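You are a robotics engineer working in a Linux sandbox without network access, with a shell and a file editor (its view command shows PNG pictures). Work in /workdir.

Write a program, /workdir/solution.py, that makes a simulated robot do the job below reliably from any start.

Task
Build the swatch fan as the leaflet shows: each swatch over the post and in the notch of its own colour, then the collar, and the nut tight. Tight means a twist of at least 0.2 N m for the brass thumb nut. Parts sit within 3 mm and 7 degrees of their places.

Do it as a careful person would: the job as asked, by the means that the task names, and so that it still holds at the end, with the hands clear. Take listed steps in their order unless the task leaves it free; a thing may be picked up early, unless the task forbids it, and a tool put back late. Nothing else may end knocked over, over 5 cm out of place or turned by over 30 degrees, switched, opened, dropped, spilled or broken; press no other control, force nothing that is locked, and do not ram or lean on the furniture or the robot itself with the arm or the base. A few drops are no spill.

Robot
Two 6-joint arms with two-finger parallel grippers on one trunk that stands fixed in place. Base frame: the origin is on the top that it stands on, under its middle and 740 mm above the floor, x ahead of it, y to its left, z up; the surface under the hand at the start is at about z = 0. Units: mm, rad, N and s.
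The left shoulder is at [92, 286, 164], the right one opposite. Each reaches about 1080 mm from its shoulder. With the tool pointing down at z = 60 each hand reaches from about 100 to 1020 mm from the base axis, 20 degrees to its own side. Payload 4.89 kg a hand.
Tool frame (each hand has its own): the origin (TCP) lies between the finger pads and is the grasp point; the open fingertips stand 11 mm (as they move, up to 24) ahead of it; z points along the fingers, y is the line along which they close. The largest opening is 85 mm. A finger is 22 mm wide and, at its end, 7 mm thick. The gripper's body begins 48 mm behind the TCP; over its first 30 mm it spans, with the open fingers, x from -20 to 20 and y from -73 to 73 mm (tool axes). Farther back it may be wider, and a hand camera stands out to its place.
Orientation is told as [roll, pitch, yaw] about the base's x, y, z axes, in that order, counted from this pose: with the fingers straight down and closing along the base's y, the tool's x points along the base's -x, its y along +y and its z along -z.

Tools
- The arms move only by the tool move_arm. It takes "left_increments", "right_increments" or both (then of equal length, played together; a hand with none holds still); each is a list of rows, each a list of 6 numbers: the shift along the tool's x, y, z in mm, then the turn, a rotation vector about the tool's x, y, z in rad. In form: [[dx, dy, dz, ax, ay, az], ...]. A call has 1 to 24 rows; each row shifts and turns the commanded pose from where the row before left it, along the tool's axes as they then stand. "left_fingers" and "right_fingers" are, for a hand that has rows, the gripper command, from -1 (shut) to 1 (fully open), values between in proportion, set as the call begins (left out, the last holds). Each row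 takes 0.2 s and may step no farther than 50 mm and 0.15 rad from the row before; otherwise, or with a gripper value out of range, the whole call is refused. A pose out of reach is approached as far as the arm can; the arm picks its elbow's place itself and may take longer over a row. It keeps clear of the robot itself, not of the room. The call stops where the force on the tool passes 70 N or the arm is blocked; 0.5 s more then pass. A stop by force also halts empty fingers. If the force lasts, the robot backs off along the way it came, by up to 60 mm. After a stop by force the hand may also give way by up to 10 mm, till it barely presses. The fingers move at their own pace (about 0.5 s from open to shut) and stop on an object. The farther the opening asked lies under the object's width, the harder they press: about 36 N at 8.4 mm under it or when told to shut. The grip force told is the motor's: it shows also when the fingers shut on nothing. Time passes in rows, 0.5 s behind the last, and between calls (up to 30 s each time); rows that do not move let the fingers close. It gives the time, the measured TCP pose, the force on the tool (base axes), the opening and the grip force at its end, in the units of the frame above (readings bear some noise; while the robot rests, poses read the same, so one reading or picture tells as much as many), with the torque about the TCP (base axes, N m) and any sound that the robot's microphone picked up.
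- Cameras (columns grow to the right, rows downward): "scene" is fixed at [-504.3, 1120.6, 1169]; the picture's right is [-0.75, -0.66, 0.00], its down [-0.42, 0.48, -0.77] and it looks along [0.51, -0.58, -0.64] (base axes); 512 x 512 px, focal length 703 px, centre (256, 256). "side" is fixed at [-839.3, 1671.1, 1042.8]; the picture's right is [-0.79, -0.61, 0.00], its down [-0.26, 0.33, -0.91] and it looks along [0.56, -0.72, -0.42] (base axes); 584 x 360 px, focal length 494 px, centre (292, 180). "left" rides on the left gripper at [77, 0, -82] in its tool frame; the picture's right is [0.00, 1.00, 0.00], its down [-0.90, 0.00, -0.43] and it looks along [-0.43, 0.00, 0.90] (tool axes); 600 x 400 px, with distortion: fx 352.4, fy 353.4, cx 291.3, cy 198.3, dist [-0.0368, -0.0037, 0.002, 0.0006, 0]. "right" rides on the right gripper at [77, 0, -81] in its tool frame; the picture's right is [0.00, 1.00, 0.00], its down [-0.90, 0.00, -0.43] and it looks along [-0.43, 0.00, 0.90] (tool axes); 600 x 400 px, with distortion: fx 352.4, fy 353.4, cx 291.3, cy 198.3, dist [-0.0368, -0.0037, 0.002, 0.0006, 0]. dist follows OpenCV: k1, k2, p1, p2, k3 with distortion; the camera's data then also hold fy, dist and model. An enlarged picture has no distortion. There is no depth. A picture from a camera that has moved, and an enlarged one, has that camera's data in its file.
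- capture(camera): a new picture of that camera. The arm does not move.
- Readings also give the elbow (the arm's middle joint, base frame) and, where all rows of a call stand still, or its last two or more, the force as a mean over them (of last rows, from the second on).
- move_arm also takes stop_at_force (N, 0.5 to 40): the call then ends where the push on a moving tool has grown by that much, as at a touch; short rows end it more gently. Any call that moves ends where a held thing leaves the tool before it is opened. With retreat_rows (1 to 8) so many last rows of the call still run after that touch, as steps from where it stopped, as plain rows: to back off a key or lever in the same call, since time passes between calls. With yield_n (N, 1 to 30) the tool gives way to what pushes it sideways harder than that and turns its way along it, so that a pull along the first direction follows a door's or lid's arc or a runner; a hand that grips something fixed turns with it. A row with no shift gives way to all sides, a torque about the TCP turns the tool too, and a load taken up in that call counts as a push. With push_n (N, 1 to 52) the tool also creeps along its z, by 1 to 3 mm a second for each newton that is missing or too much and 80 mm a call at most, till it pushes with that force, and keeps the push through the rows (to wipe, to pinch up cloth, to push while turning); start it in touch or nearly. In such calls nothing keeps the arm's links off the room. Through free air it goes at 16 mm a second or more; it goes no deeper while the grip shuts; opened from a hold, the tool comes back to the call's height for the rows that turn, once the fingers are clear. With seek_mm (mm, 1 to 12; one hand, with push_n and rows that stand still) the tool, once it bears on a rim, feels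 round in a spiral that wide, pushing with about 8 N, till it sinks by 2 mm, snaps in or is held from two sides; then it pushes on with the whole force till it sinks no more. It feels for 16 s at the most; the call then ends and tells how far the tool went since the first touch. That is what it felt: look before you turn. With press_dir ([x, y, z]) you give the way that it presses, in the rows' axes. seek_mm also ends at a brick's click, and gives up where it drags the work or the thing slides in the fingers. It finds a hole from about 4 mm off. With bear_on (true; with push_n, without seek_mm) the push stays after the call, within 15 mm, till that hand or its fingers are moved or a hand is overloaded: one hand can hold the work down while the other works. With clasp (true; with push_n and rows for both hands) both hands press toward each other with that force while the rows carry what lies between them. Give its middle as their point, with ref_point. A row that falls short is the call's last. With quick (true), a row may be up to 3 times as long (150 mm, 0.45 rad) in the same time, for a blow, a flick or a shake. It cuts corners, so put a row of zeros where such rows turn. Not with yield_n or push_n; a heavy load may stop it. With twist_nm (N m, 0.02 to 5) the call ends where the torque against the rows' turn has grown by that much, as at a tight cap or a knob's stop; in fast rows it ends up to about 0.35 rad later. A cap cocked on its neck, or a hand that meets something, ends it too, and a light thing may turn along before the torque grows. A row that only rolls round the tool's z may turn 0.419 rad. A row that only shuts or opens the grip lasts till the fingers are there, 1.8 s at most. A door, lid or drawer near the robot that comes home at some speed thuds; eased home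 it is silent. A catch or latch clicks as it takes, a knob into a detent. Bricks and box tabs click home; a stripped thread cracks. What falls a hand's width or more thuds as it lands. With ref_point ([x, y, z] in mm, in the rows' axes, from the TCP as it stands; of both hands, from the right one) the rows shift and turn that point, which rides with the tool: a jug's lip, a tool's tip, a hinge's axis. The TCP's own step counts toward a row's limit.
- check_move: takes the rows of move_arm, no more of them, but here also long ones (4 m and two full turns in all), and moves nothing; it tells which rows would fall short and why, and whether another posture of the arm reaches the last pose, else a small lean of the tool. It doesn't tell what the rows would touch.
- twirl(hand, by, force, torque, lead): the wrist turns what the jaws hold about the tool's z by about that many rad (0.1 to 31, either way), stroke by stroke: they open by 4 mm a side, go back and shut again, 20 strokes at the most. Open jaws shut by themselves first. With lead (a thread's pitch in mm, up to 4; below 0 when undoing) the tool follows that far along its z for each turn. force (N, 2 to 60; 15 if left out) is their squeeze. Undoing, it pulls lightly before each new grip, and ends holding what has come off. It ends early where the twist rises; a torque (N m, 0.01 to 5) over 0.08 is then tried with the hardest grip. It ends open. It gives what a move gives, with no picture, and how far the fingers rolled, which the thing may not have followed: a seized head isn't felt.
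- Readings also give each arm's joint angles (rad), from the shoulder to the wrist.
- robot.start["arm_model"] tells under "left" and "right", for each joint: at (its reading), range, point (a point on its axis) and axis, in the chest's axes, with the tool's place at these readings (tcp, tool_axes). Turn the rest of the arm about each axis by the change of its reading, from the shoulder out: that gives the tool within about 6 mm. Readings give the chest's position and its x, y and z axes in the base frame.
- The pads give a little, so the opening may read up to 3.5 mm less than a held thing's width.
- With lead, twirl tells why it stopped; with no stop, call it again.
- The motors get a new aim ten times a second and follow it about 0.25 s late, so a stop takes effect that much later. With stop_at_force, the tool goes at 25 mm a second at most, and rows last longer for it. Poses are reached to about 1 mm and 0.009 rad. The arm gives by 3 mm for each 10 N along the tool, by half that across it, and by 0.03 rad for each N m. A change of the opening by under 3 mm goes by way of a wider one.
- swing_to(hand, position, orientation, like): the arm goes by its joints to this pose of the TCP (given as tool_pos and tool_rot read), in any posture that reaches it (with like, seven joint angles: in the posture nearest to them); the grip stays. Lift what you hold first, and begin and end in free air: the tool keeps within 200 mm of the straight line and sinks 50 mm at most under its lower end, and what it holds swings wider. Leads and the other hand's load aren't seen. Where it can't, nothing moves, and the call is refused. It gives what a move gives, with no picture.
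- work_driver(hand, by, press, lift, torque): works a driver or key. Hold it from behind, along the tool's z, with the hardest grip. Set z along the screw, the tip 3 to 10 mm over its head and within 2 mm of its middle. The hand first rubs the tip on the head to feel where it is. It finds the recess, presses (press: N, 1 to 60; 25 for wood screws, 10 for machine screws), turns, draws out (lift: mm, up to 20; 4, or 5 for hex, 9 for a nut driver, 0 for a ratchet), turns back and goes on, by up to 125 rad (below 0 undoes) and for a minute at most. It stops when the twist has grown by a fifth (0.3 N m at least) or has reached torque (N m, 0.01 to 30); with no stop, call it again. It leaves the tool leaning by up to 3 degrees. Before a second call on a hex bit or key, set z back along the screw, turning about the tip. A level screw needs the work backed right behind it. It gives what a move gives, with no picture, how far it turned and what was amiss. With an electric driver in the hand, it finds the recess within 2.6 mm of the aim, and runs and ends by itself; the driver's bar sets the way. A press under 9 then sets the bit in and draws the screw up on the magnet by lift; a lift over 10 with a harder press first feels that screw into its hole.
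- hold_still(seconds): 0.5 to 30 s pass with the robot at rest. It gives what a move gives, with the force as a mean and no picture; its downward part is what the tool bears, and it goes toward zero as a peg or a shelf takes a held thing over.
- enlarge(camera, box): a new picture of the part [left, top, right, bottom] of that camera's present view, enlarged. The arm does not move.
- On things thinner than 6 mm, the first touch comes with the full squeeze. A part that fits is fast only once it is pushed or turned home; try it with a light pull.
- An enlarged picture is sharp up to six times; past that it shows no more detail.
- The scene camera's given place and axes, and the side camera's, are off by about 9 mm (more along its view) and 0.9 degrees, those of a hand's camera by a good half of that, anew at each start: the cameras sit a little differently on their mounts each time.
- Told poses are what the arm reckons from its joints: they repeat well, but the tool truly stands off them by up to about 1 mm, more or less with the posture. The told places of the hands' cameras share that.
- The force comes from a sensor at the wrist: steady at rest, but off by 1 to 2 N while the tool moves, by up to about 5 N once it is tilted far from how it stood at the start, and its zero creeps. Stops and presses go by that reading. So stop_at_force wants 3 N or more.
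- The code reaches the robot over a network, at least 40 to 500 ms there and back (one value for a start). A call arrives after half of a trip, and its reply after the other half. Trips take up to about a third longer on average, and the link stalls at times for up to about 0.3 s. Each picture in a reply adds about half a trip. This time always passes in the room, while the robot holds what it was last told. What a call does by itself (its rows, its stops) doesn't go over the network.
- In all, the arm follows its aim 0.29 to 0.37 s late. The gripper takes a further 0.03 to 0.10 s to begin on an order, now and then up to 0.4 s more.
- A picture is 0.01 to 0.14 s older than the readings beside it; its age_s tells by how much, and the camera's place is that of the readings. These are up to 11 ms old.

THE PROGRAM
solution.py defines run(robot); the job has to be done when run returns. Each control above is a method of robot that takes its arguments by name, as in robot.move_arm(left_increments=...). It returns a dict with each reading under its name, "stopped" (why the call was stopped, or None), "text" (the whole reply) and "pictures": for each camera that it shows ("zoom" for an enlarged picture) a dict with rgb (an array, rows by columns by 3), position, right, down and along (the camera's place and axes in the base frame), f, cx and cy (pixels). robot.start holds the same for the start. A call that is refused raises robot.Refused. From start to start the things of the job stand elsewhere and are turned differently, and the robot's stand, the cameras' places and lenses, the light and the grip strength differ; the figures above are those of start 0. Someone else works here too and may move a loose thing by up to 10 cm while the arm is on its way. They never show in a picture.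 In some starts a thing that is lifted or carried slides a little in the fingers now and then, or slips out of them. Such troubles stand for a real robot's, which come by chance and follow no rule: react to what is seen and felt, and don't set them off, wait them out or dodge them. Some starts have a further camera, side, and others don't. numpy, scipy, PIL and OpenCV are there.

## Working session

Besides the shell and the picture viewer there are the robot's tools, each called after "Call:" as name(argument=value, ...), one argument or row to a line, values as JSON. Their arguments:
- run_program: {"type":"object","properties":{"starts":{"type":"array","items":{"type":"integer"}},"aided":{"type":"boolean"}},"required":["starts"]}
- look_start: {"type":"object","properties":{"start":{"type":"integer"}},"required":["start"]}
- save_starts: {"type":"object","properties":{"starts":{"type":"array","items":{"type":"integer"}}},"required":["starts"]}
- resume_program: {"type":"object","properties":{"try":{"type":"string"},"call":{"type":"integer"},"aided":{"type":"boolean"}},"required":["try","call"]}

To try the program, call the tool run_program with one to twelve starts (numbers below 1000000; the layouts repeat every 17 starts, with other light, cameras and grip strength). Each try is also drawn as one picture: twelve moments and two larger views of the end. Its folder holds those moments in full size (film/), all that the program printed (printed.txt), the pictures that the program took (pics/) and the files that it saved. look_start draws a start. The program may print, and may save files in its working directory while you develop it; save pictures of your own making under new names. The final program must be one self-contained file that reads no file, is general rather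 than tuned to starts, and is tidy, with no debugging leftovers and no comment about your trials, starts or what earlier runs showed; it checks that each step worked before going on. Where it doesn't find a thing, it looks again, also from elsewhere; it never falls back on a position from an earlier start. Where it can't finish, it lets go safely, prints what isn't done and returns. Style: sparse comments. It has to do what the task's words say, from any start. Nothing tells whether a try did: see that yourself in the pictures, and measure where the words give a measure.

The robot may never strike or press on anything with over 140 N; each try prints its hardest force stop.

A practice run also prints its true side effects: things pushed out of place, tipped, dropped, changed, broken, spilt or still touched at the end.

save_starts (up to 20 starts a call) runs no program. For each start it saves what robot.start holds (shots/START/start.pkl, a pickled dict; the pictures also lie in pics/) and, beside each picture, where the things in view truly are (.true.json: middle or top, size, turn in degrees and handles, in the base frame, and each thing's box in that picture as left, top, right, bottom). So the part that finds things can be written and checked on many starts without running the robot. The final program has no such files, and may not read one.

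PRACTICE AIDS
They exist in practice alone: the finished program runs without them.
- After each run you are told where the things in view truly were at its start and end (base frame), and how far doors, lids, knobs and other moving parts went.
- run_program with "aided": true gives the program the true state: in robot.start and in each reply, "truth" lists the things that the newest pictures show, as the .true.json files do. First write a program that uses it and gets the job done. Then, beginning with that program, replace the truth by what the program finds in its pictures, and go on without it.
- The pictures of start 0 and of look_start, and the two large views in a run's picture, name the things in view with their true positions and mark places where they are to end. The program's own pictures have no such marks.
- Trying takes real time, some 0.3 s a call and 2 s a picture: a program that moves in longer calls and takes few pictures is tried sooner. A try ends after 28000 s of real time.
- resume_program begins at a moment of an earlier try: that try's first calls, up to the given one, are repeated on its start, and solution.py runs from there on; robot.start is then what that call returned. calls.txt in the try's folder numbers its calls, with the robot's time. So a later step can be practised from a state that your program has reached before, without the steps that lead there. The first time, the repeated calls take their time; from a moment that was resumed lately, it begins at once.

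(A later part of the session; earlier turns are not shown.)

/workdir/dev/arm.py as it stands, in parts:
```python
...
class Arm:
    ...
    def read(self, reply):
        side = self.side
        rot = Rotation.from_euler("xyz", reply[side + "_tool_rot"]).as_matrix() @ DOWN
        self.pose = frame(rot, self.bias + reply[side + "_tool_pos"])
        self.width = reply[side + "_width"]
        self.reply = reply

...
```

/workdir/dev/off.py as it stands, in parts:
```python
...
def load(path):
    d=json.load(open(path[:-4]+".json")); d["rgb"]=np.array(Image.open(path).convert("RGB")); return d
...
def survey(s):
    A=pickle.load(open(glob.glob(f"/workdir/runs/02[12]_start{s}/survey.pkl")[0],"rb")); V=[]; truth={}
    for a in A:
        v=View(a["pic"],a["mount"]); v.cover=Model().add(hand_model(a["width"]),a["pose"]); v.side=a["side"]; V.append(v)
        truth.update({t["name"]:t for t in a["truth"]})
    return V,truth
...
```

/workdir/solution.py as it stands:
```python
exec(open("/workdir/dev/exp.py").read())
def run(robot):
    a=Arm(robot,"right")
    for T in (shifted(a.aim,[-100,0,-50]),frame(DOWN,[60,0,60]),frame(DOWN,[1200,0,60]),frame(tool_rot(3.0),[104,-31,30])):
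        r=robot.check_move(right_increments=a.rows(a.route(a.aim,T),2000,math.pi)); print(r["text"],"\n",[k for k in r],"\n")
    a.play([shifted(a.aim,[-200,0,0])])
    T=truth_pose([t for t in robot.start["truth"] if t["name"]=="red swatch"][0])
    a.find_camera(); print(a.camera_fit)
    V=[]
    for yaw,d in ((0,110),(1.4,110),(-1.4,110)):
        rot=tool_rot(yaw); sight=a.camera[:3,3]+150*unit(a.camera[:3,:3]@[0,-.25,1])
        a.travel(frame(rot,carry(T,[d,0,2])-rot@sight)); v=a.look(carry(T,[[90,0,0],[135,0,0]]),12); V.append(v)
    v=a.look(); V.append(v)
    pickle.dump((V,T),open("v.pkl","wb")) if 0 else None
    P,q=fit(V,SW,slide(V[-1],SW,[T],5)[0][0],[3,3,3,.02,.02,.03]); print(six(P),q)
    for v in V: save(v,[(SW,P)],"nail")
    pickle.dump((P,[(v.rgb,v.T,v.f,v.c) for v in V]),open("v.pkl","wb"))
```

```bash
cd /workdir && cat dev/x_seq.py && cat dev/x_survey.py && cat dev/exp.py dev/off.py dev/draw.py dev/sheet.py
```

```text
exec(open("/workdir/dev/exp.py").read())
inv=np.linalg.inv
class Spy:
    def __init__(s,r): s.r=r; s.start=r.start; s.truth={t["name"]:truth_pose(t) for t in r.start["truth"]}
    def __getattr__(s,n):
        def f(**k):
            o=getattr(s.r,n)(**k)
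            if n in("capture","enlarge"): s.truth.update({t["name"]:truth_pose(t) for t in o.get("truth",[])})
            return o
        return f
def run(robot):
    robot=Spy(robot); truth=robot.truth
    arms={s:Arm(robot,s) for s in ("left","right")}
    a,o=arms["right"],arms["left"]
    o.travel(frame(tool_rot(0.5),[400,600,220]),level=290)
    S=truth["swatch stand"]
    a.travel(frame(tool_rot(0.5),[330,-100,250]),level=290)
    print("cam",a.find_camera())
    V=[]; h=a.heading(frame(DOWN,S[:3,3]))
    for tw in (0,1.6):
        a.travel(a.viewpoint(carry(S,[30,0,20]),250,h+tw,0,(0,-.15))); V.append(a.look(carry(S,[[-20,0,0],[40,90,0],[40,-90,0],[100,0,0],[0,0,68]]),5))
    S,q=fit(V,ST,S,[5,5,3,.03,.03,.05]); print("stand",six(S),q)
    built=Model().add(ST,np.eye(4)); top=Model().add(post_model(),np.eye(4)).solid(ring(12,10),ring(12,18))
    for k,name in enumerate(ORDER):
        key={"collar":"steel collar","nut":"brass thumb nut"}.get(name,name+" swatch"); T=truth[key]
        model=SW if k<6 else CO if k==6 else NU
        seat=notch_frame(k,18+5*k) if k<6 else frame(pos=[0,0,48 if k==6 else 56])
        r,w,tipz=(30,12,-1.0) if k<6 else (0,22,1.5) if k==6 else (0,25,3)
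        if k>=6:
            T=frame(about_z(a.heading(frame(DOWN,T[:3,3]))),T[:3,3]); seat[:3,:3]=S[:3,:3].T@about_z(a.heading(frame(DOWN,S[:3,3])))
        G=frame(DOWN,[r,0,tip_ahead(w)+tipz])
        a.fingers(w+12); a.travel(shifted(T@G,[0,0,30]))
        v=a.look(carry(T,[[0,0,0],[r*1.7,0,0]]),18); a.trust(.7)
        c=slide(v,model,[T@frame(about_z(y)) for y in ((0,) if k<7 else np.radians([-15,-10,-5,0,5,10]))],10)[0]
        T,q=fit([v],model,c,[5,5,2,.01,.01,.05 if k!=6 else 1e-4]); print("=====",name,six(T),q); save(v,[(model,T)],"pick")
        T=frame(about_z(math.atan2(T[1,0],T[0,0])),T[:3,3])
        a.play([shifted(T@G,[0,0,8])])
        ok=a.play([T@G],step=2,stop_at_force=4); a.fingers(0); rep(a,"shut")
        H0=inv(a.pose)@T
        def held(H,views,tag):
            v=views[-1]; P,q=fit(views,model,slide(v,model,[a.pose@H],4)[0],[3,.5,1.5,.02,.05,.02 if k!=6 else 1e-4],reaches=(1.5,1,.7,.4,.3,.3),pivot=(r,0,2)); H=inv(a.pose)@P
            print(" held",tag,six(inv(H0)@H),round(q,2),a.width); return H
        a.shift([0,0,30],step=15); H=H0
        up=lambda z,dx=0,dy=0:(S@frame(seat[:3,:3],[0,0,z])@frame(pos=[dx,dy,0]))
        a.travel(up(POST+8,24,0)@inv(H),level=125)
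        wide=a.look(); zoom=a.look(np.vstack([carry(a.pose@H,[[0,0,0]]),carry(S,[[0,0,POST],[0,0,seat[2,3]]])]),14); a.trust(.5)
        H=held(H,[wide,zoom],"aside")
        for v in (wide,zoom): v.cover.add(model,a.pose@H)
        S1,q=fit([wide,zoom],built,S,[2,2,.1,.001,.001,.02],reaches=(1.5,1,.7,.4,.3,.3)); S2,q2=fit([zoom],top,S1,[1,1,.01,1e-4,1e-4,1e-4],reaches=(.6,.4,.3,.3))
        print(" stand moved",six(inv(S)@S1),round(q,2),"post",(inv(S1)@S2)[:3,3],round(q2,2)); S=S2
        for v in (wide,zoom): v.cover=Model().add(hand_model(a.width),a.pose); save(v,[(model,a.pose@H),(built,S)],"aside")
        at=lambda:(inv(up(0))@a.pose@H)[:3,3]
        say=lambda t:print("   ",t,at(),"F",(S@seat)[:3,:3].T@a.force,(a.reply["stopped"] or "")[:60])
        a.play([up(POST+4)@inv(H)]); say("over")
        if k==7: break
        z0=seat[2,3]; ang=None
        for i in range(14):
            z=at()[2]; goal,step=(47,.8) if z>49 and z0<47 else (z0+4,2) if z>z0+6 else (z0-2,.7)
            ok=a.play([up(goal)@inv(H)],step=step,stop_at_force=4); say(f"to {goal}")
            p=at()
            if p[2]<z0+1.8: break
            if not ok:
                ang=math.atan2(-p[1],-p[0]) if ang is None or p[2]<z-2 else ang+2.1
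                a.play([up(p[2]-.8,math.cos(ang),math.sin(ang))@inv(H),up(p[2]-.8)@inv(H)],step=.4); say("wiggle")
        else: print("STUCK"); return
        v=a.look(); save(v,[(model,a.pose@H),(built,S)],"seated")
        a.fingers(w+8); a.shift(S[:3,2]*(POST+5-seat[2,3]),step=15)
        v=a.look(); P,q=fit([v],model,S@seat,[1,1,3,.03,.05,.05]); print(" placed",six(inv(S@seat)@P),q)
        top=Model().add(post_model(),np.eye(4)).add(washer_model(5 if k<6 else 8),seat)
        built.add(model,seat)
    pickle.dump((S,H,a.camera,a.aim,a.bias),open("state.pkl","wb"))
    ok=a.play([up(POST-6)@inv(H)],step=.6,stop_at_force=4); say("nut down")
    v=a.look(carry(a.pose@H,[[0,0,0]]),18); save(v,[(model,a.pose@H),(built,S)],"nut")
exec(open("/workdir/dev/exp.py").read())
class Spy:
    def __init__(s,r): s.r=r; s.start=r.start; s.last=None
    def __getattr__(s,n):
        def f(**k):
            o=getattr(s.r,n)(**k)
            if n in("capture","enlarge"): s.last=o
            return o
        return f
def run(robot):
    robot=Spy(robot)
    arms={s:Arm(robot,s) for s in ("left","right")}
    out=[]
    far=any(t["centre"][1]<-600 and "swatch" in t["name"] for t in robot.start["truth"])
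    plan=[("left",200),("right",-200)]+([("right",-500),("right",-750)] if far else [])
    if arms["left"].pose[1,3]<100: pass
    else: plan=[plan[1],plan[0]]+plan[2:]
    done=set()
    for side,y in plan:
        a=arms[side]
        for x,z,p in ((330,290,0),(280,270,.44)) if y>-300 else ((400,290,0),(330,270,.44)):
            ok=a.travel(frame(tool_rot(0,p),[x,y,z]),level=0)
            if side not in done: print(side,"cam",round(a.find_camera(),2),six(np.linalg.inv(a.nominal)@a.camera)); done.add(side)
            v=a.look(); (None if ok else print(side,y,p,a.reply["stopped"]))
            out.append(dict(pic=robot.last["pictures"][side],mount=np.linalg.inv(a.nominal)@a.camera,pose=a.pose,width=a.width,truth=robot.last["truth"],side=side))
    pickle.dump(out,open("survey.pkl","wb"))
import pickle
for f in ("core","arm","parts","draw"): exec(open(f"/workdir/dev/{f}.py").read())
np.set_printoptions(precision=2, suppress=True, linewidth=160)
SW,ST,CO,NU=swatch_model(),stand_model(),washer_model(8),nut_model()
n_=[0]
def save(v,items,tag):
    n_[0]+=1; Image.fromarray(overlay(v,items)).save(f"dbg_{n_[0]:03d}_{tag}.png")
def truth_pose(t):
    c=np.array(t["centre"]); R=about_z(math.radians(t["yaw"]+90))
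    if t["name"]=="swatch stand": return frame(R,c-36.5*R[:,0]-[0,0,34])
    if t["name"].endswith("swatch"): return frame(R,c-61*R[:,0]-[0,0,3])
    return frame(R,c-[0,0,t["size"][2]/2])
def rep(a,tag): print(tag,"t",a.reply["t"],a.pose[:3,3],"w",a.width,"F",a.force,"M",a.moment,a.reply["stopped"])
def six(T): return f"{T[:3,3]} {np.degrees(rotvec(T[:3,:3]))}"
import json,pickle
for f in ("core","arm","parts","draw"): exec(open(f"/workdir/dev/{f}.py").read())
np.set_printoptions(precision=2, suppress=True, linewidth=160)
def load(path):
    d=json.load(open(path[:-4]+".json")); d["rgb"]=np.array(Image.open(path).convert("RGB")); return d
import glob
def survey(s):
    A=pickle.load(open(glob.glob(f"/workdir/runs/02[12]_start{s}/survey.pkl")[0],"rb")); V=[]; truth={}
    for a in A:
        v=View(a["pic"],a["mount"]); v.cover=Model().add(hand_model(a["width"]),a["pose"]); v.side=a["side"]; V.append(v)
        truth.update({t["name"]:t for t in a["truth"]})
    return V,truth
def truth_pose(t):
    c=np.array(t["centre"]); R=about_z(math.radians(t["yaw"]+90))
    if t["name"]=="swatch stand": return frame(R,c-36.5*R[:,0]-[0,0,34])
    if t["name"].endswith("swatch"): return frame(R,c-61*R[:,0]-[0,0,3])
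    return frame(R,c-[0,0,t["size"][2]/2])
import numpy as np, cv2
from PIL import Image
def overlay(view, items, gamma=0.7, color=(0,255,0)):
    im=(255*(view.rgb/255.)**gamma).astype(np.uint8).copy()
    for model,T in items:
        e=model.visible((np.linalg.inv(T)@np.r_[view.eye,1])[:3])
        P=e[:,:3]@T[:3,:3].T+T[:3,3]
        if not len(P): continue
        P=P[view.shows(P)]
        for u,v in view.pixels(P): cv2.circle(im,(int(round(u*16)),int(round(v*16))),12,color,-1,cv2.LINE_AA,4)
    return im
def sheet(ims,out,cols=2):
    w=max(i.shape[1] for i in ims); h=max(i.shape[0] for i in ims)
    W=Image.new('RGB',(w*cols,h*((len(ims)+cols-1)//cols)))
    for k,i in enumerate(ims): W.paste(Image.fromarray(i),((k%cols)*w,(k//cols)*h))
    W.save(out)
import sys
from PIL import Image
out, cols, *fs = sys.argv[1:]
cols=int(cols)
ims=[Image.open(f).convert('RGB') for f in fs]
w=max(i.width for i in ims); h=max(i.height for i in ims)
W=Image.new('RGB',(w*cols,h*((len(ims)+cols-1)//cols)))
for k,i in enumerate(ims): W.paste(i,((k%cols)*w,(k//cols)*h))
W.save(out)
```

View /workdir/start0/pics/000_scene.png

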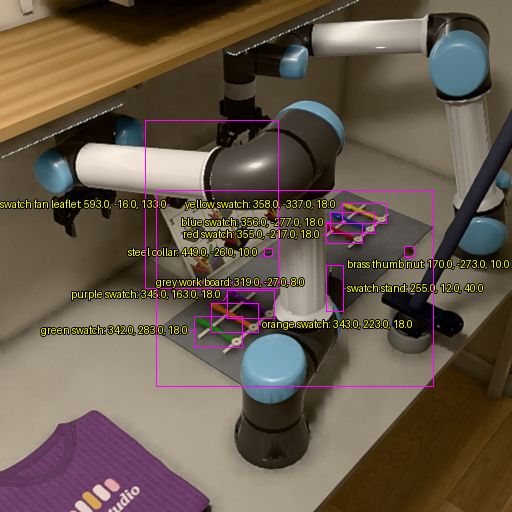

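```bash
cd /workdir && ls runs | tail -30 && ls runs/023_start1 runs/019_start12 | head -80 && cat runs/019_start12/printed.txt | tail -40; cat dev/bundle.py
```

```text
010_start6
011_start11
012_start11
013_start11
013_start8
014_start8
015_start11
016_start11
017_start11
018_start5
019_start12
020_start12
021_start17
021_start18
021_start19
021_start20
021_start21
021_start22
021_start23
021_start24
021_start25
022_start26
022_start27
022_start28
022_start29
022_start30
022_start31
022_start32
022_start33
023_start1
runs/019_start12:
calls.txt
dbg_001_pick.png
dbg_002_aside.png
dbg_003_aside.png
dbg_004_seated.png
dbg_005_pick.png
dbg_006_aside.png
dbg_007_aside.png
dbg_008_seated.png
dbg_009_pick.png
dbg_010_aside.png
dbg_011_aside.png
dbg_012_seated.png
dbg_013_pick.png
dbg_014_aside.png
dbg_015_aside.png
dbg_016_seated.png
dbg_017_pick.png
dbg_018_aside.png
dbg_019_aside.png
dbg_020_seated.png
dbg_021_pick.png
dbg_022_aside.png
dbg_023_aside.png
dbg_024_seated.png
dbg_025_pick.png
dbg_026_aside.png
dbg_027_aside.png
dbg_028_seated.png
dbg_029_pick.png
dbg_030_aside.png
dbg_031_aside.png
dbg_032_nut.png
film
film.png
pics
printed.txt
solution.py
state.pkl

runs/023_start1:
calls.txt
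dbg_001_nail.png
dbg_002_nail.png
dbg_003_nail.png
dbg_004_nail.png
film
film.png
pics
printed.txt
solution.py
v.pkl
    to 37.0 [ 0.15 -0.21 35.8 ] F [-0.09  0.35 -0.4 ] 
    to 31.0 [ 0.23 -0.15 33.36] F [-0.02 -0.94  1.7 ] stopped in row 8 (right hand): the force on the tool changed
 placed [0.08 0.04 1.45] [ 0.26 -0.01  0.13] 0.4616743009345997
===== blue [ 276.94 -275.37   15.78] [ 0.02 -0.09  1.89] 0.7639361789819853
shut t 186.1 [ 307.88 -274.5    38.46] w 11.9 F [ 0.1 -0.3  1.1] M [0.04 0.04 0.02] None
 held aside [ 0.15 -0.26 -0.02] [-0.04 -0.35  0.06] 0.68 11.9
 stand moved [ 0.01 -0.06  0.01] [0.   0.01 0.03] 0.39 post [ 0.29 -0.34  0.  ] 0.68
    over [-0.51 -0.37 71.98] F [1.   0.21 0.6 ] 
    to 47 [-0.5  -0.52 51.78] F [ 0.4 -0.2  0.6] stopped in row 5 (right hand): the force on the tool changed
    wiggle [-0.17 -0.04 51.77] F [-0.1   0.51  3.  ] 
    to 47 [-0.2  -0.02 51.37] F [-1.3   0.29 -0.8 ] stopped in row 4 (right hand): the force on the tool changed
    wiggle [-0.23 -0.03 50.11] F [-1.2  0.6  0.1] 
    to 47 [-0.1   0.07 47.07] F [ 0.3 -0.2  0.1] 
    to 42.0 [-0.2   0.05 41.67] F [ 0.2 -0.1  0.9] 
    to 36.0 [-0.3  -0.16 38.77] F [0.1 0.1 1.3] stopped in row 9 (right hand): the force on the tool changed
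 placed [-0.16  0.55  0.57] [ 0.05 -0.77 -0.34] 0.33425641627360597
===== purple [261.87 164.41  15.93] [ 0.02 -0.09  2.13] 0.7880057616181476
shut t 227.2 [292.12 165.02  38.98] w 11.9 F [-0.6 -0.4  0.3] M [ 0.03 -0.09 -0.02] None
 held aside [ 0.01 -0.5   0.5 ] [-0.01  0.14  0.13] 0.7 11.9
 stand moved [-0.27  1.02  0.01] [ 0.    0.   -0.39] 0.39 post [ 0.57 -0.53  0.  ] 0.55
    over [ 0.17  0.35 71.98] F [0.19 0.07 1.  ] 
    to 47 [-0.04  0.07 51.68] F [0.09 0.04 1.4 ] stopped in row 5 (right hand): the force on the tool changed
    wiggle [ 0.07 -0.08 51.64] F [ 0.93 -0.5   2.9 ] 
    to 47 [-0.   -0.04 47.08] F [-0.26  0.12  0.7 ] 
    to 41.0 [ 0.07 -0.16 43.68] F [0.01 0.54 1.5 ] stopped in row 9 (right hand): the force on the tool changed
 placed [-0.14 -0.48  1.67] [ 0.11 -0.16 -0.07] 0.42487910734999473
===== collar [153.3  181.9    6.67] [ 0.08 -0.01 68.45] 0.8899065489621506
shut t 268.4 [167.61 168.17 112.8 ] w 0.0 F [-0.2  0.1  0.2] M [-0.04 -0.04  0.  ] None
 held aside [-0.86 -3.81 -0.04] [-0.21 -1.07 -0.  ] 0.24 0.0
 stand moved [-0.23 -0.25  0.01] [0.   0.   0.57] 0.4 post [ 0.06 -0.03  0.  ] 0.73
    over [ 1.26  0.3  71.83] F [ 0.29 -0.13 -0.1 ] 
    to 52.0 [ 0.49  0.05 52.13] F [-0.5   0.04  0.4 ] 
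    to 46.0 [ 0.42  0.11 45.93] F [-0.49 -0.1  -0.1 ] 
 placed [-1.05 -0.38 -4.27] [0.44 0.23 0.05] 0.7025983219908685
===== nut [ 392.19 -172.18    6.93] [0.02 0.04 2.41] 0.8146243282886738
shut t 293.4 [ 392.65 -171.78   33.24] w 24.8 F [-0.8  0.1 -0.1] M [-0.03 -0.09 -0.02] None
 held aside [ 0.09  0.38 -0.25] [ 0.4   0.51 -0.1 ] 0.64 24.8
 stand moved [-0.02 -0.13 -0.01] [-0.01  0.    0.08] 0.3 post [-0.06 -0.08  0.  ] 0.38
    over [ 0.63  0.4  72.08] F [-0.4  -0.45 -0.8 ] 
    nut down [ 0.65  0.12 67.98] F [ 0.18  0.51 -0.7 ] stopped in row 10 (right hand): the force on the tool change
exec(open("/workdir/dev/exp.py").read())
def bundle(views,st,model,seen,mount,sig=0.5):
    n=max(st)+1
    spread=np.r_[6,6,12,.015,.015,.015,20,20,20,.1,.1,.1,np.full(3*n,sig)]
    P=seen[0]; off=np.zeros((n,3))
    matches=[match_edges(v,model,T,0.5) for v,T in zip(views,seen)]
    for soft,reach in ((20,0),(5,0),(1,0),(.4,0),(.25,.6),(.15,.4),(.15,.4),(.15,.4)):
        for v in views: v.T=v.told@mount
        if reach: matches=[match_edges(v,model,shifted(P,off[s]),reach) for v,s in zip(views,st)]
        def errors(x):
            return np.concatenate([edge_errors(m,shifted(P@nudge(x[6:]),off[s]+x[12+3*s:15+3*s]),m["view"].told@mount@nudge(x)) for m,s in zip(matches,st)])
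        w=np.concatenate([m["weight"] for m in matches])
        x=solve(errors,w*max(1,4*soft)**2*0.1,spread,np.r_[mount[:3,3],rotvec(mount[:3,:3]),np.zeros(6),off.ravel()],soft)
        sc=np.median(np.abs(errors(x))[w>.2])
        mount=mount@nudge(x); P=P@nudge(x[6:]); off=off+x[12:].reshape(-1,3)
    for v in views: v.T=v.told@mount
    return mount,P,off,sc
if __name__=="__main__":
  res={}
  for s in (5,1,8,12):
    d=pickle.load(open(f"runs/009_start{s}/data.pkl","rb"))
    for side in ("left","right"):
        V=[];seen=[];st=[]
        for k,pic,tool,w in d[side]["views"]:
            v=View(pic); a=Arm.__new__(Arm); a.width=w; v.cover=a.finger_cover(tool)
            T0=d["stand"]
            c=slide(v,ST,[shifted(T0,unit(T0[:3,3]-v.eye)*e) for e in range(-18,19,6)],15)[0]
            T,q=fit([v],ST,c,[5,5,10,.03,.03,.05]); V.append(v); seen.append(T); st.append(k)
        mount,P,off,sc=bundle(V,st,ST,seen,np.eye(4))
        print(s,side,"mount",mount[:3,3],np.degrees(rotvec(mount[:3,:3])),"stand-truth",P[:3,3]-T0[:3,3],np.degrees(lean_of(P[:3,2])),round(sc,3))
        print("   off",off.ravel())
        r=[]
        for v,k in zip(V,st):
            T,q=fit([v],ST,shifted(P,off[k]),[1,1,.01,1e-4,1e-4,1e-4],reaches=(.6,.4,.3)); r.append((T[:3,3]-P[:3,3]-off[k])[:2])
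        print("   res",np.array(r[:8]).ravel())
        res[s,side]=mount
  pickle.dump(res,open("dev/mounts009.pkl","wb"))
```

```bash
cd /workdir && python3 dev/sheet.py /tmp/a.png 2 runs/023_start1/dbg_00*nail.png && python3 dev/sheet.py /tmp/b.png 2 runs/019_start12/dbg_021_pick.png runs/019_start12/dbg_022_aside.png runs/019_start12/dbg_023_aside.png runs/019_start12/dbg_024_seated.png runs/019_start12/dbg_030_aside.png runs/019_start12/dbg_032_nut.png; cat runs/019_start12/calls.txt | tail -8
```

```text
161 293.4 s move_arm
162 294.7 s move_arm
163 297.6 s move_arm
164 297.7 s capture
165 297.8 s enlarge
166 300.1 s move_arm
167 302.8 s move_arm
168 302.8 s enlarge
```

View /tmp/a.png

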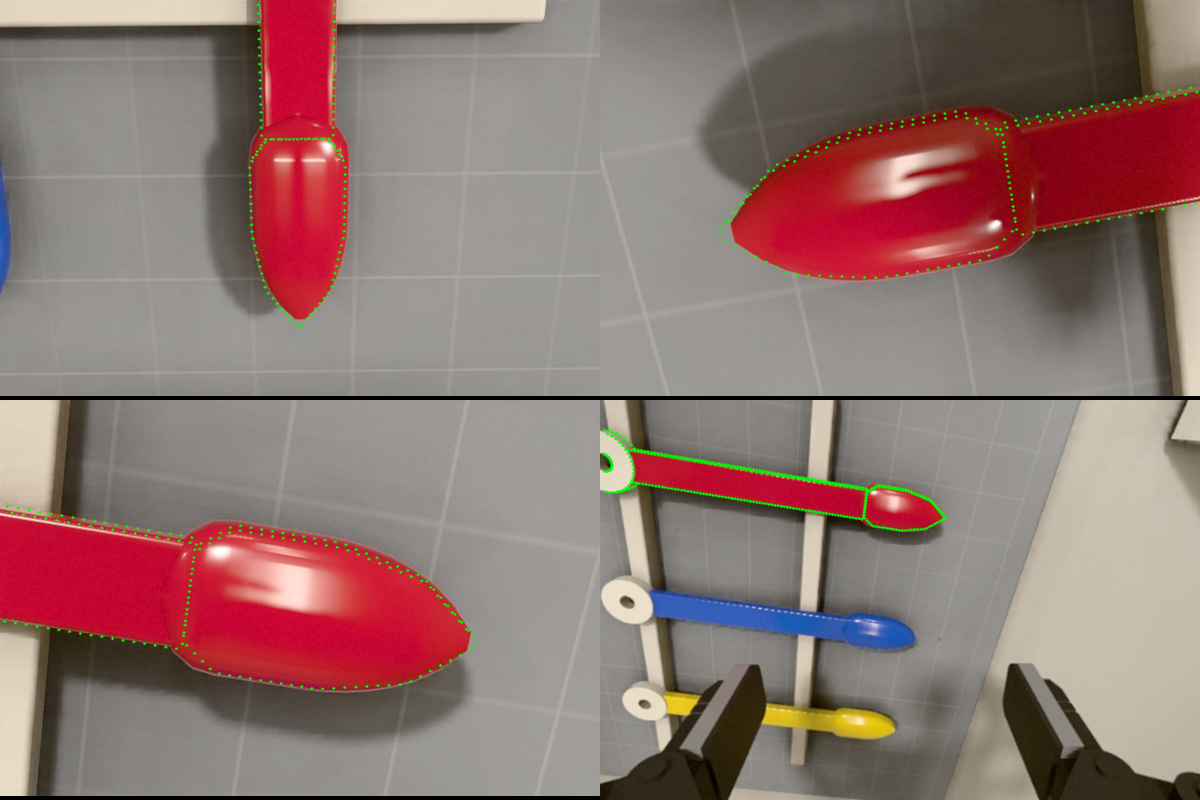

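View /tmp/b.png

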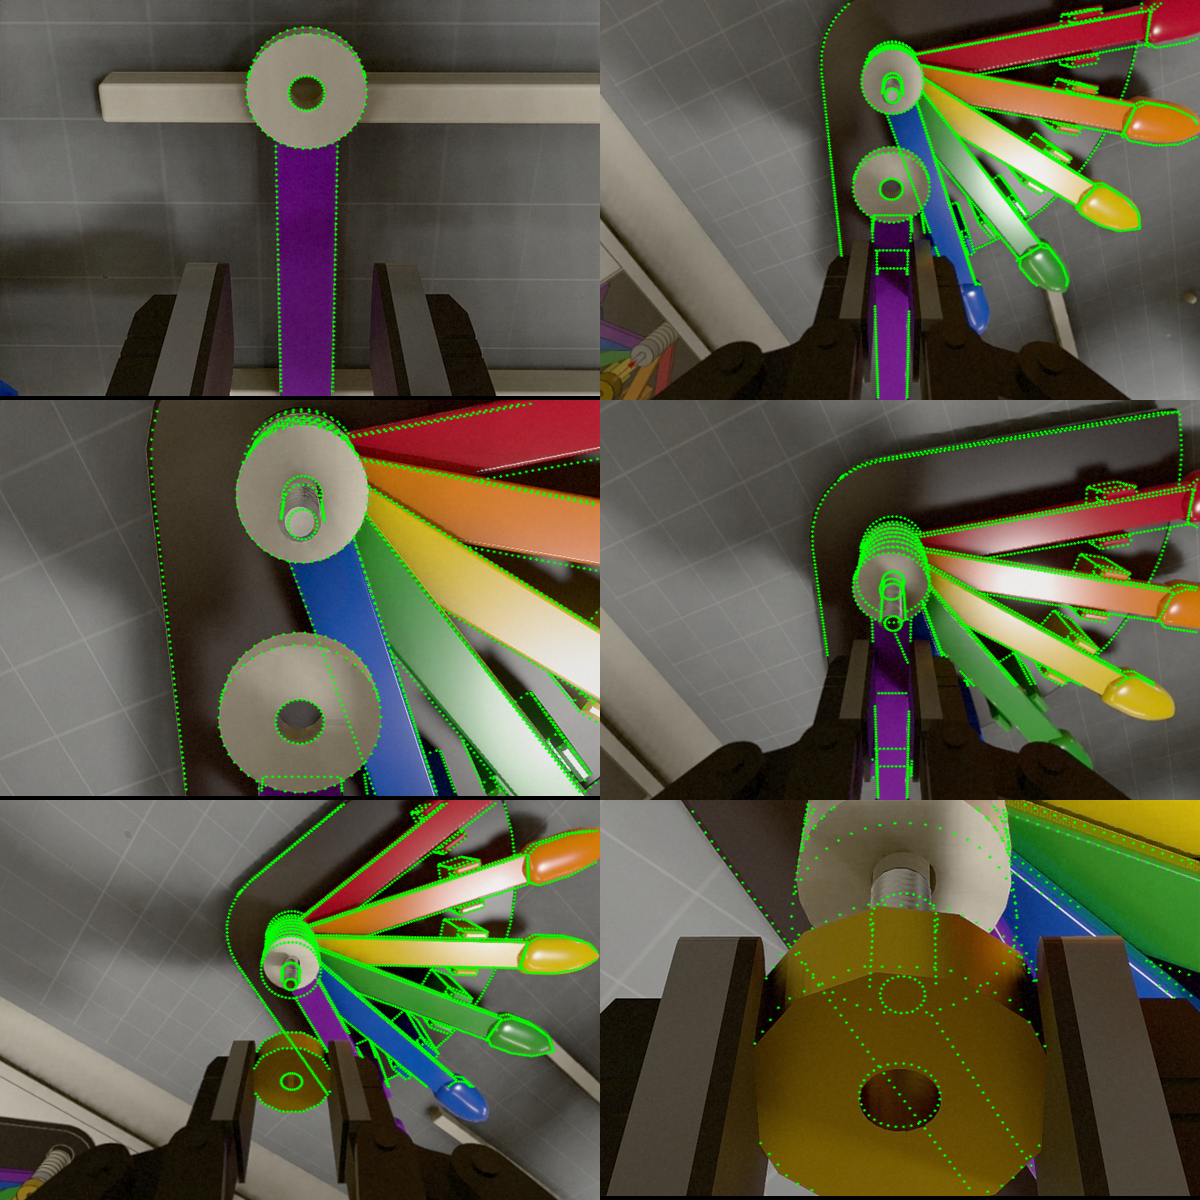

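```bash
cd /workdir && cat > /tmp/t.py <<'E'
exec(open("dev/off.py").read())
for s in range(17,34):
    V,t=survey(s)
    L=t.get("swatch fan leaflet"); B=t["grey work board"]
    print(s%17, L and (np.array(L["centre"])-B["centre"], L["size"], L["yaw"]), B["yaw"])
import glob
for f in sorted(glob.glob("shots/*/start.pkl")):
    d=pickle.load(open(f,"rb")); print(f, d["left_tool_pos"], d["left_tool_rot"], d["right_tool_pos"], d["right_tool_rot"])
E
python3 /tmp/t.py; cat runs/020_start12/printed.txt | cut -c1-400 | tail -30; cat runs/020_start12/solution.py | tail -30
```

```text
0 (array([274.,  11., 125.]), [420.0, 193.0, 265.0], -90.0) -89.0
1 (array([287.,  68., 125.]), [420.0, 193.0, 265.0], -89.0) -90.0
2 (array([285., -16., 125.]), [420.0, 193.0, 265.0], -90.0) -93.0
3 (array([283.,  20., 125.]), [420.0, 193.0, 265.0], -91.0) -92.0
4 (array([278.,  -1., 125.]), [420.0, 193.0, 265.0], -90.0) -88.0
5 (array([267.,  35., 125.]), [420.0, 193.0, 265.0], -89.0) -90.0
6 (array([286.,  41., 125.]), [420.0, 193.0, 265.0], -89.0) -92.0
7 (array([289., -11., 125.]), [420.0, 193.0, 265.0], -90.0) -90.0
8 (array([282.,   9., 125.]), [420.0, 193.0, 265.0], -90.0) -92.0
9 (array([268.,  27., 125.]), [420.0, 193.0, 265.0], -90.0) -91.0
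10 (array([272., -35., 125.]), [420.0, 193.0, 265.0], -89.0) -90.0
11 (array([282., -10., 125.]), [420.0, 193.0, 265.0], -85.0) -90.0
12 (array([294., -51., 125.]), [420.0, 193.0, 265.0], -91.0) -88.0
13 (array([276.,  35., 125.]), [420.0, 193.0, 265.0], -91.0) -92.0
14 (array([271., -31., 125.]), [420.0, 193.0, 265.0], -91.0) -90.0
15 (array([266.,  -4., 125.]), [420.0, 193.0, 265.0], -89.0) -90.0
16 (array([265.,  18., 125.]), [420.0, 193.0, 265.0], -91.0) -90.0
shots/0/start.pkl [588.3, 409.6, 275.4] [0.002, 0.002, 0.004] [559.3, -45.6, 272.0] [0.0, 0.0, 0.0]
shots/1/start.pkl [631.2, 449.4, 253.9] [0.0, -0.002, 0.0] [547.2, -119.3, 305.9] [-0.002, 0.002, 0.0]
shots/10/start.pkl [490.3, 349.2, 259.4] [0.0, 0.0, 0.0] [634.0, -84.1, 246.4] [0.002, 0.0, 0.002]
shots/11/start.pkl [413.0, 234.4, 347.8] [0.0, 0.0, -0.002] [525.7, -196.2, 250.6] [0.0, 0.0, 0.0]
shots/12/start.pkl [392.9, 267.5, 350.4] [0.002, 0.0, -0.002] [557.0, -66.4, 285.2] [0.0, 0.0, 0.0]
shots/13/start.pkl [423.8, 214.4, 346.8] [0.0, 0.001, 0.0] [530.2, -183.4, 289.1] [0.002, 0.0, -0.002]
shots/14/start.pkl [271.7, 388.7, 351.0] [0.002, -0.002, 0.002] [471.8, 50.5, 225.3] [0.0, 0.0, 0.0]
shots/15/start.pkl [419.3, 222.5, 339.2] [0.0, 0.0, 0.0] [513.6, -225.8, 274.0] [0.0, 0.0, 0.0]
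shots/16/start.pkl [690.3, 385.3, 266.9] [0.0, 0.0, 0.0] [550.1, -111.2, 259.4] [0.0, 0.0, 0.0]
shots/2/start.pkl [471.0, -59.5, 274.7] [0.0, 0.0, 0.0] [377.5, -414.9, 335.3] [0.0, -0.002, 0.002]
shots/3/start.pkl [508.3, 443.4, 309.3] [-0.002, 0.0, 0.002] [552.7, -94.7, 307.3] [0.002, -0.002, 0.0]
shots/4/start.pkl [539.9, 473.4, 292.8] [0.0, 0.0, 0.0] [378.9, -85.6, 338.1] [0.0, 0.0, 0.0]
shots/5/start.pkl [451.0, 434.4, 295.8] [0.0, 0.0, 0.0] [386.7, -35.3, 339.0] [0.0, -0.002, 0.0]
shots/6/start.pkl [516.3, 584.0, 287.8] [0.0, 0.0, 0.0] [560.1, -25.8, 304.1] [0.002, 0.0, 0.0]
shots/7/start.pkl [364.7, 514.9, 251.2] [0.004, -0.005, 0.0] [387.7, 24.3, 321.1] [0.0, 0.0, 0.0]
shots/8/start.pkl [585.9, 358.3, 286.0] [-0.002, 0.0, 0.002] [372.2, -112.0, 342.7] [0.0, 0.0, -0.002]
shots/9/start.pkl [515.3, 221.9, 312.9] [0.0, 0.0, 0.0] [339.1, -189.5, 345.3] [0.0, 0.0, 0.0]
0 t: 303.9 | right_tool_pos: [315.7, -19.9, 101.0] | right_tool_rot: [-0.007, -0.011, 0.723] | right_force: [-0.4, 0.6, -0.5] | right_mean force: [-0.22, 0.48, -0.34] | right_moment: [-0.08, -0.05, -0.01] | right_width: 24.1 | right_gripper_force: 24.8 | right_joint angles: [0.721, 0.112, 0.0, 2.133, 2.255, 1.578, -0.002] | stops so far: 1
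   truth [('swatch stand', [297.0, 11.0, 40.0], 30.0), ('brass thumb nut', [316.0, -20.0, 80.0], 19.0)]
1 t: 320.6 | right_tool_pos: [314.2, -21.2, 100.8] | right_tool_rot: [0.0, -0.021, -0.188] | right_force: [-0.7, 0.0, 0.1] | right_mean force: [-0.2, 0.07, 0.06] | right_moment: [-0.03, -0.07, -0.01] | right_width: 36.7 | right_gripper_force: 0.1 | right_joint angles: [0.724, 0.108, 0.0, 2.138, 2.26, 1.587, 0.913] | stops so far: 1 | fingers rolled: 3.002 | strokes: 3
   truth [('swatch stand', [297.0, 10.0, 40.0], 30.0), ('brass thumb nut', [315.0, -21.0, 74.0], -153.0)]
2 t: 350.1 | right_tool_pos: [314.5, -21.1, 99.8] | right_tool_rot: [0.0, -0.018, -0.201] | right_force: [-0.6, 0.0, -0.4] | right_mean force: [-0.07, 0.12, -0.26] | right_moment: [-0.02, -0.08, -0.01] | right_width: 38.5 | right_gripper_force: 0.0 | right_joint angles: [0.723, 0.11, 0.0, 2.138, 2.26, 1.585, 0.923] | stops so far: 1 | fingers rolled: 6.301 | strokes: 4
   truth [('swatch stand', [297.0, 10.0, 40.0], 30.0), ('brass thumb nut', [315.0, -21.0, 73.0], -155.0)]
3 t: 414.1 | right_tool_pos: [314.0, -22.6, 97.4] | right_tool_rot: [0.016, -0.004, -1.941] | right_force: [-0.1, 0.1, -0.5] | right_mean force: [-0.05, 0.19, -0.44] | right_moment: [-0.04, 0.0, -0.01] | right_width: 38.5 | right_gripper_force: 0.0 | right_joint angles: [0.723, 0.113, 0.0, 2.14, 2.258, 1.587, 2.662] | stops so far: 1 | fingers rolled: 17.453 | strokes: 7
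   truth [('swatch stand', [297.0, 9.0, 40.0], 29.0), ('brass thumb nut', [314.0, -23.0, 70.0], -88.0)]
exec(open("/workdir/dev/exp.py").read())
def run(robot):
    def show(r,tag):
        t=[l for l in r["text"].split("\n") if not l.startswith(("left_","chest","right_elbow"))]
        print(tag," | ".join(t))
        z=robot.enlarge(camera="right",box=[141,110,441,310]); Image.fromarray(z["pictures"]["zoom"]["rgb"]).save(f"z_{tag}.png")
        print("   truth",[(t["name"],t["centre"],t["yaw"]) for t in z["truth"] if "nut" in t["name"] or "stand" in t["name"]])
    show(robot.hold_still(seconds=0.5),"0")
    show(robot.twirl(hand="right",by=3,lead=1.0),"1")
    show(robot.twirl(hand="right",by=6.3,lead=1.0),"2")
    show(robot.twirl(hand="right",by=25,lead=1.0),"3")
```

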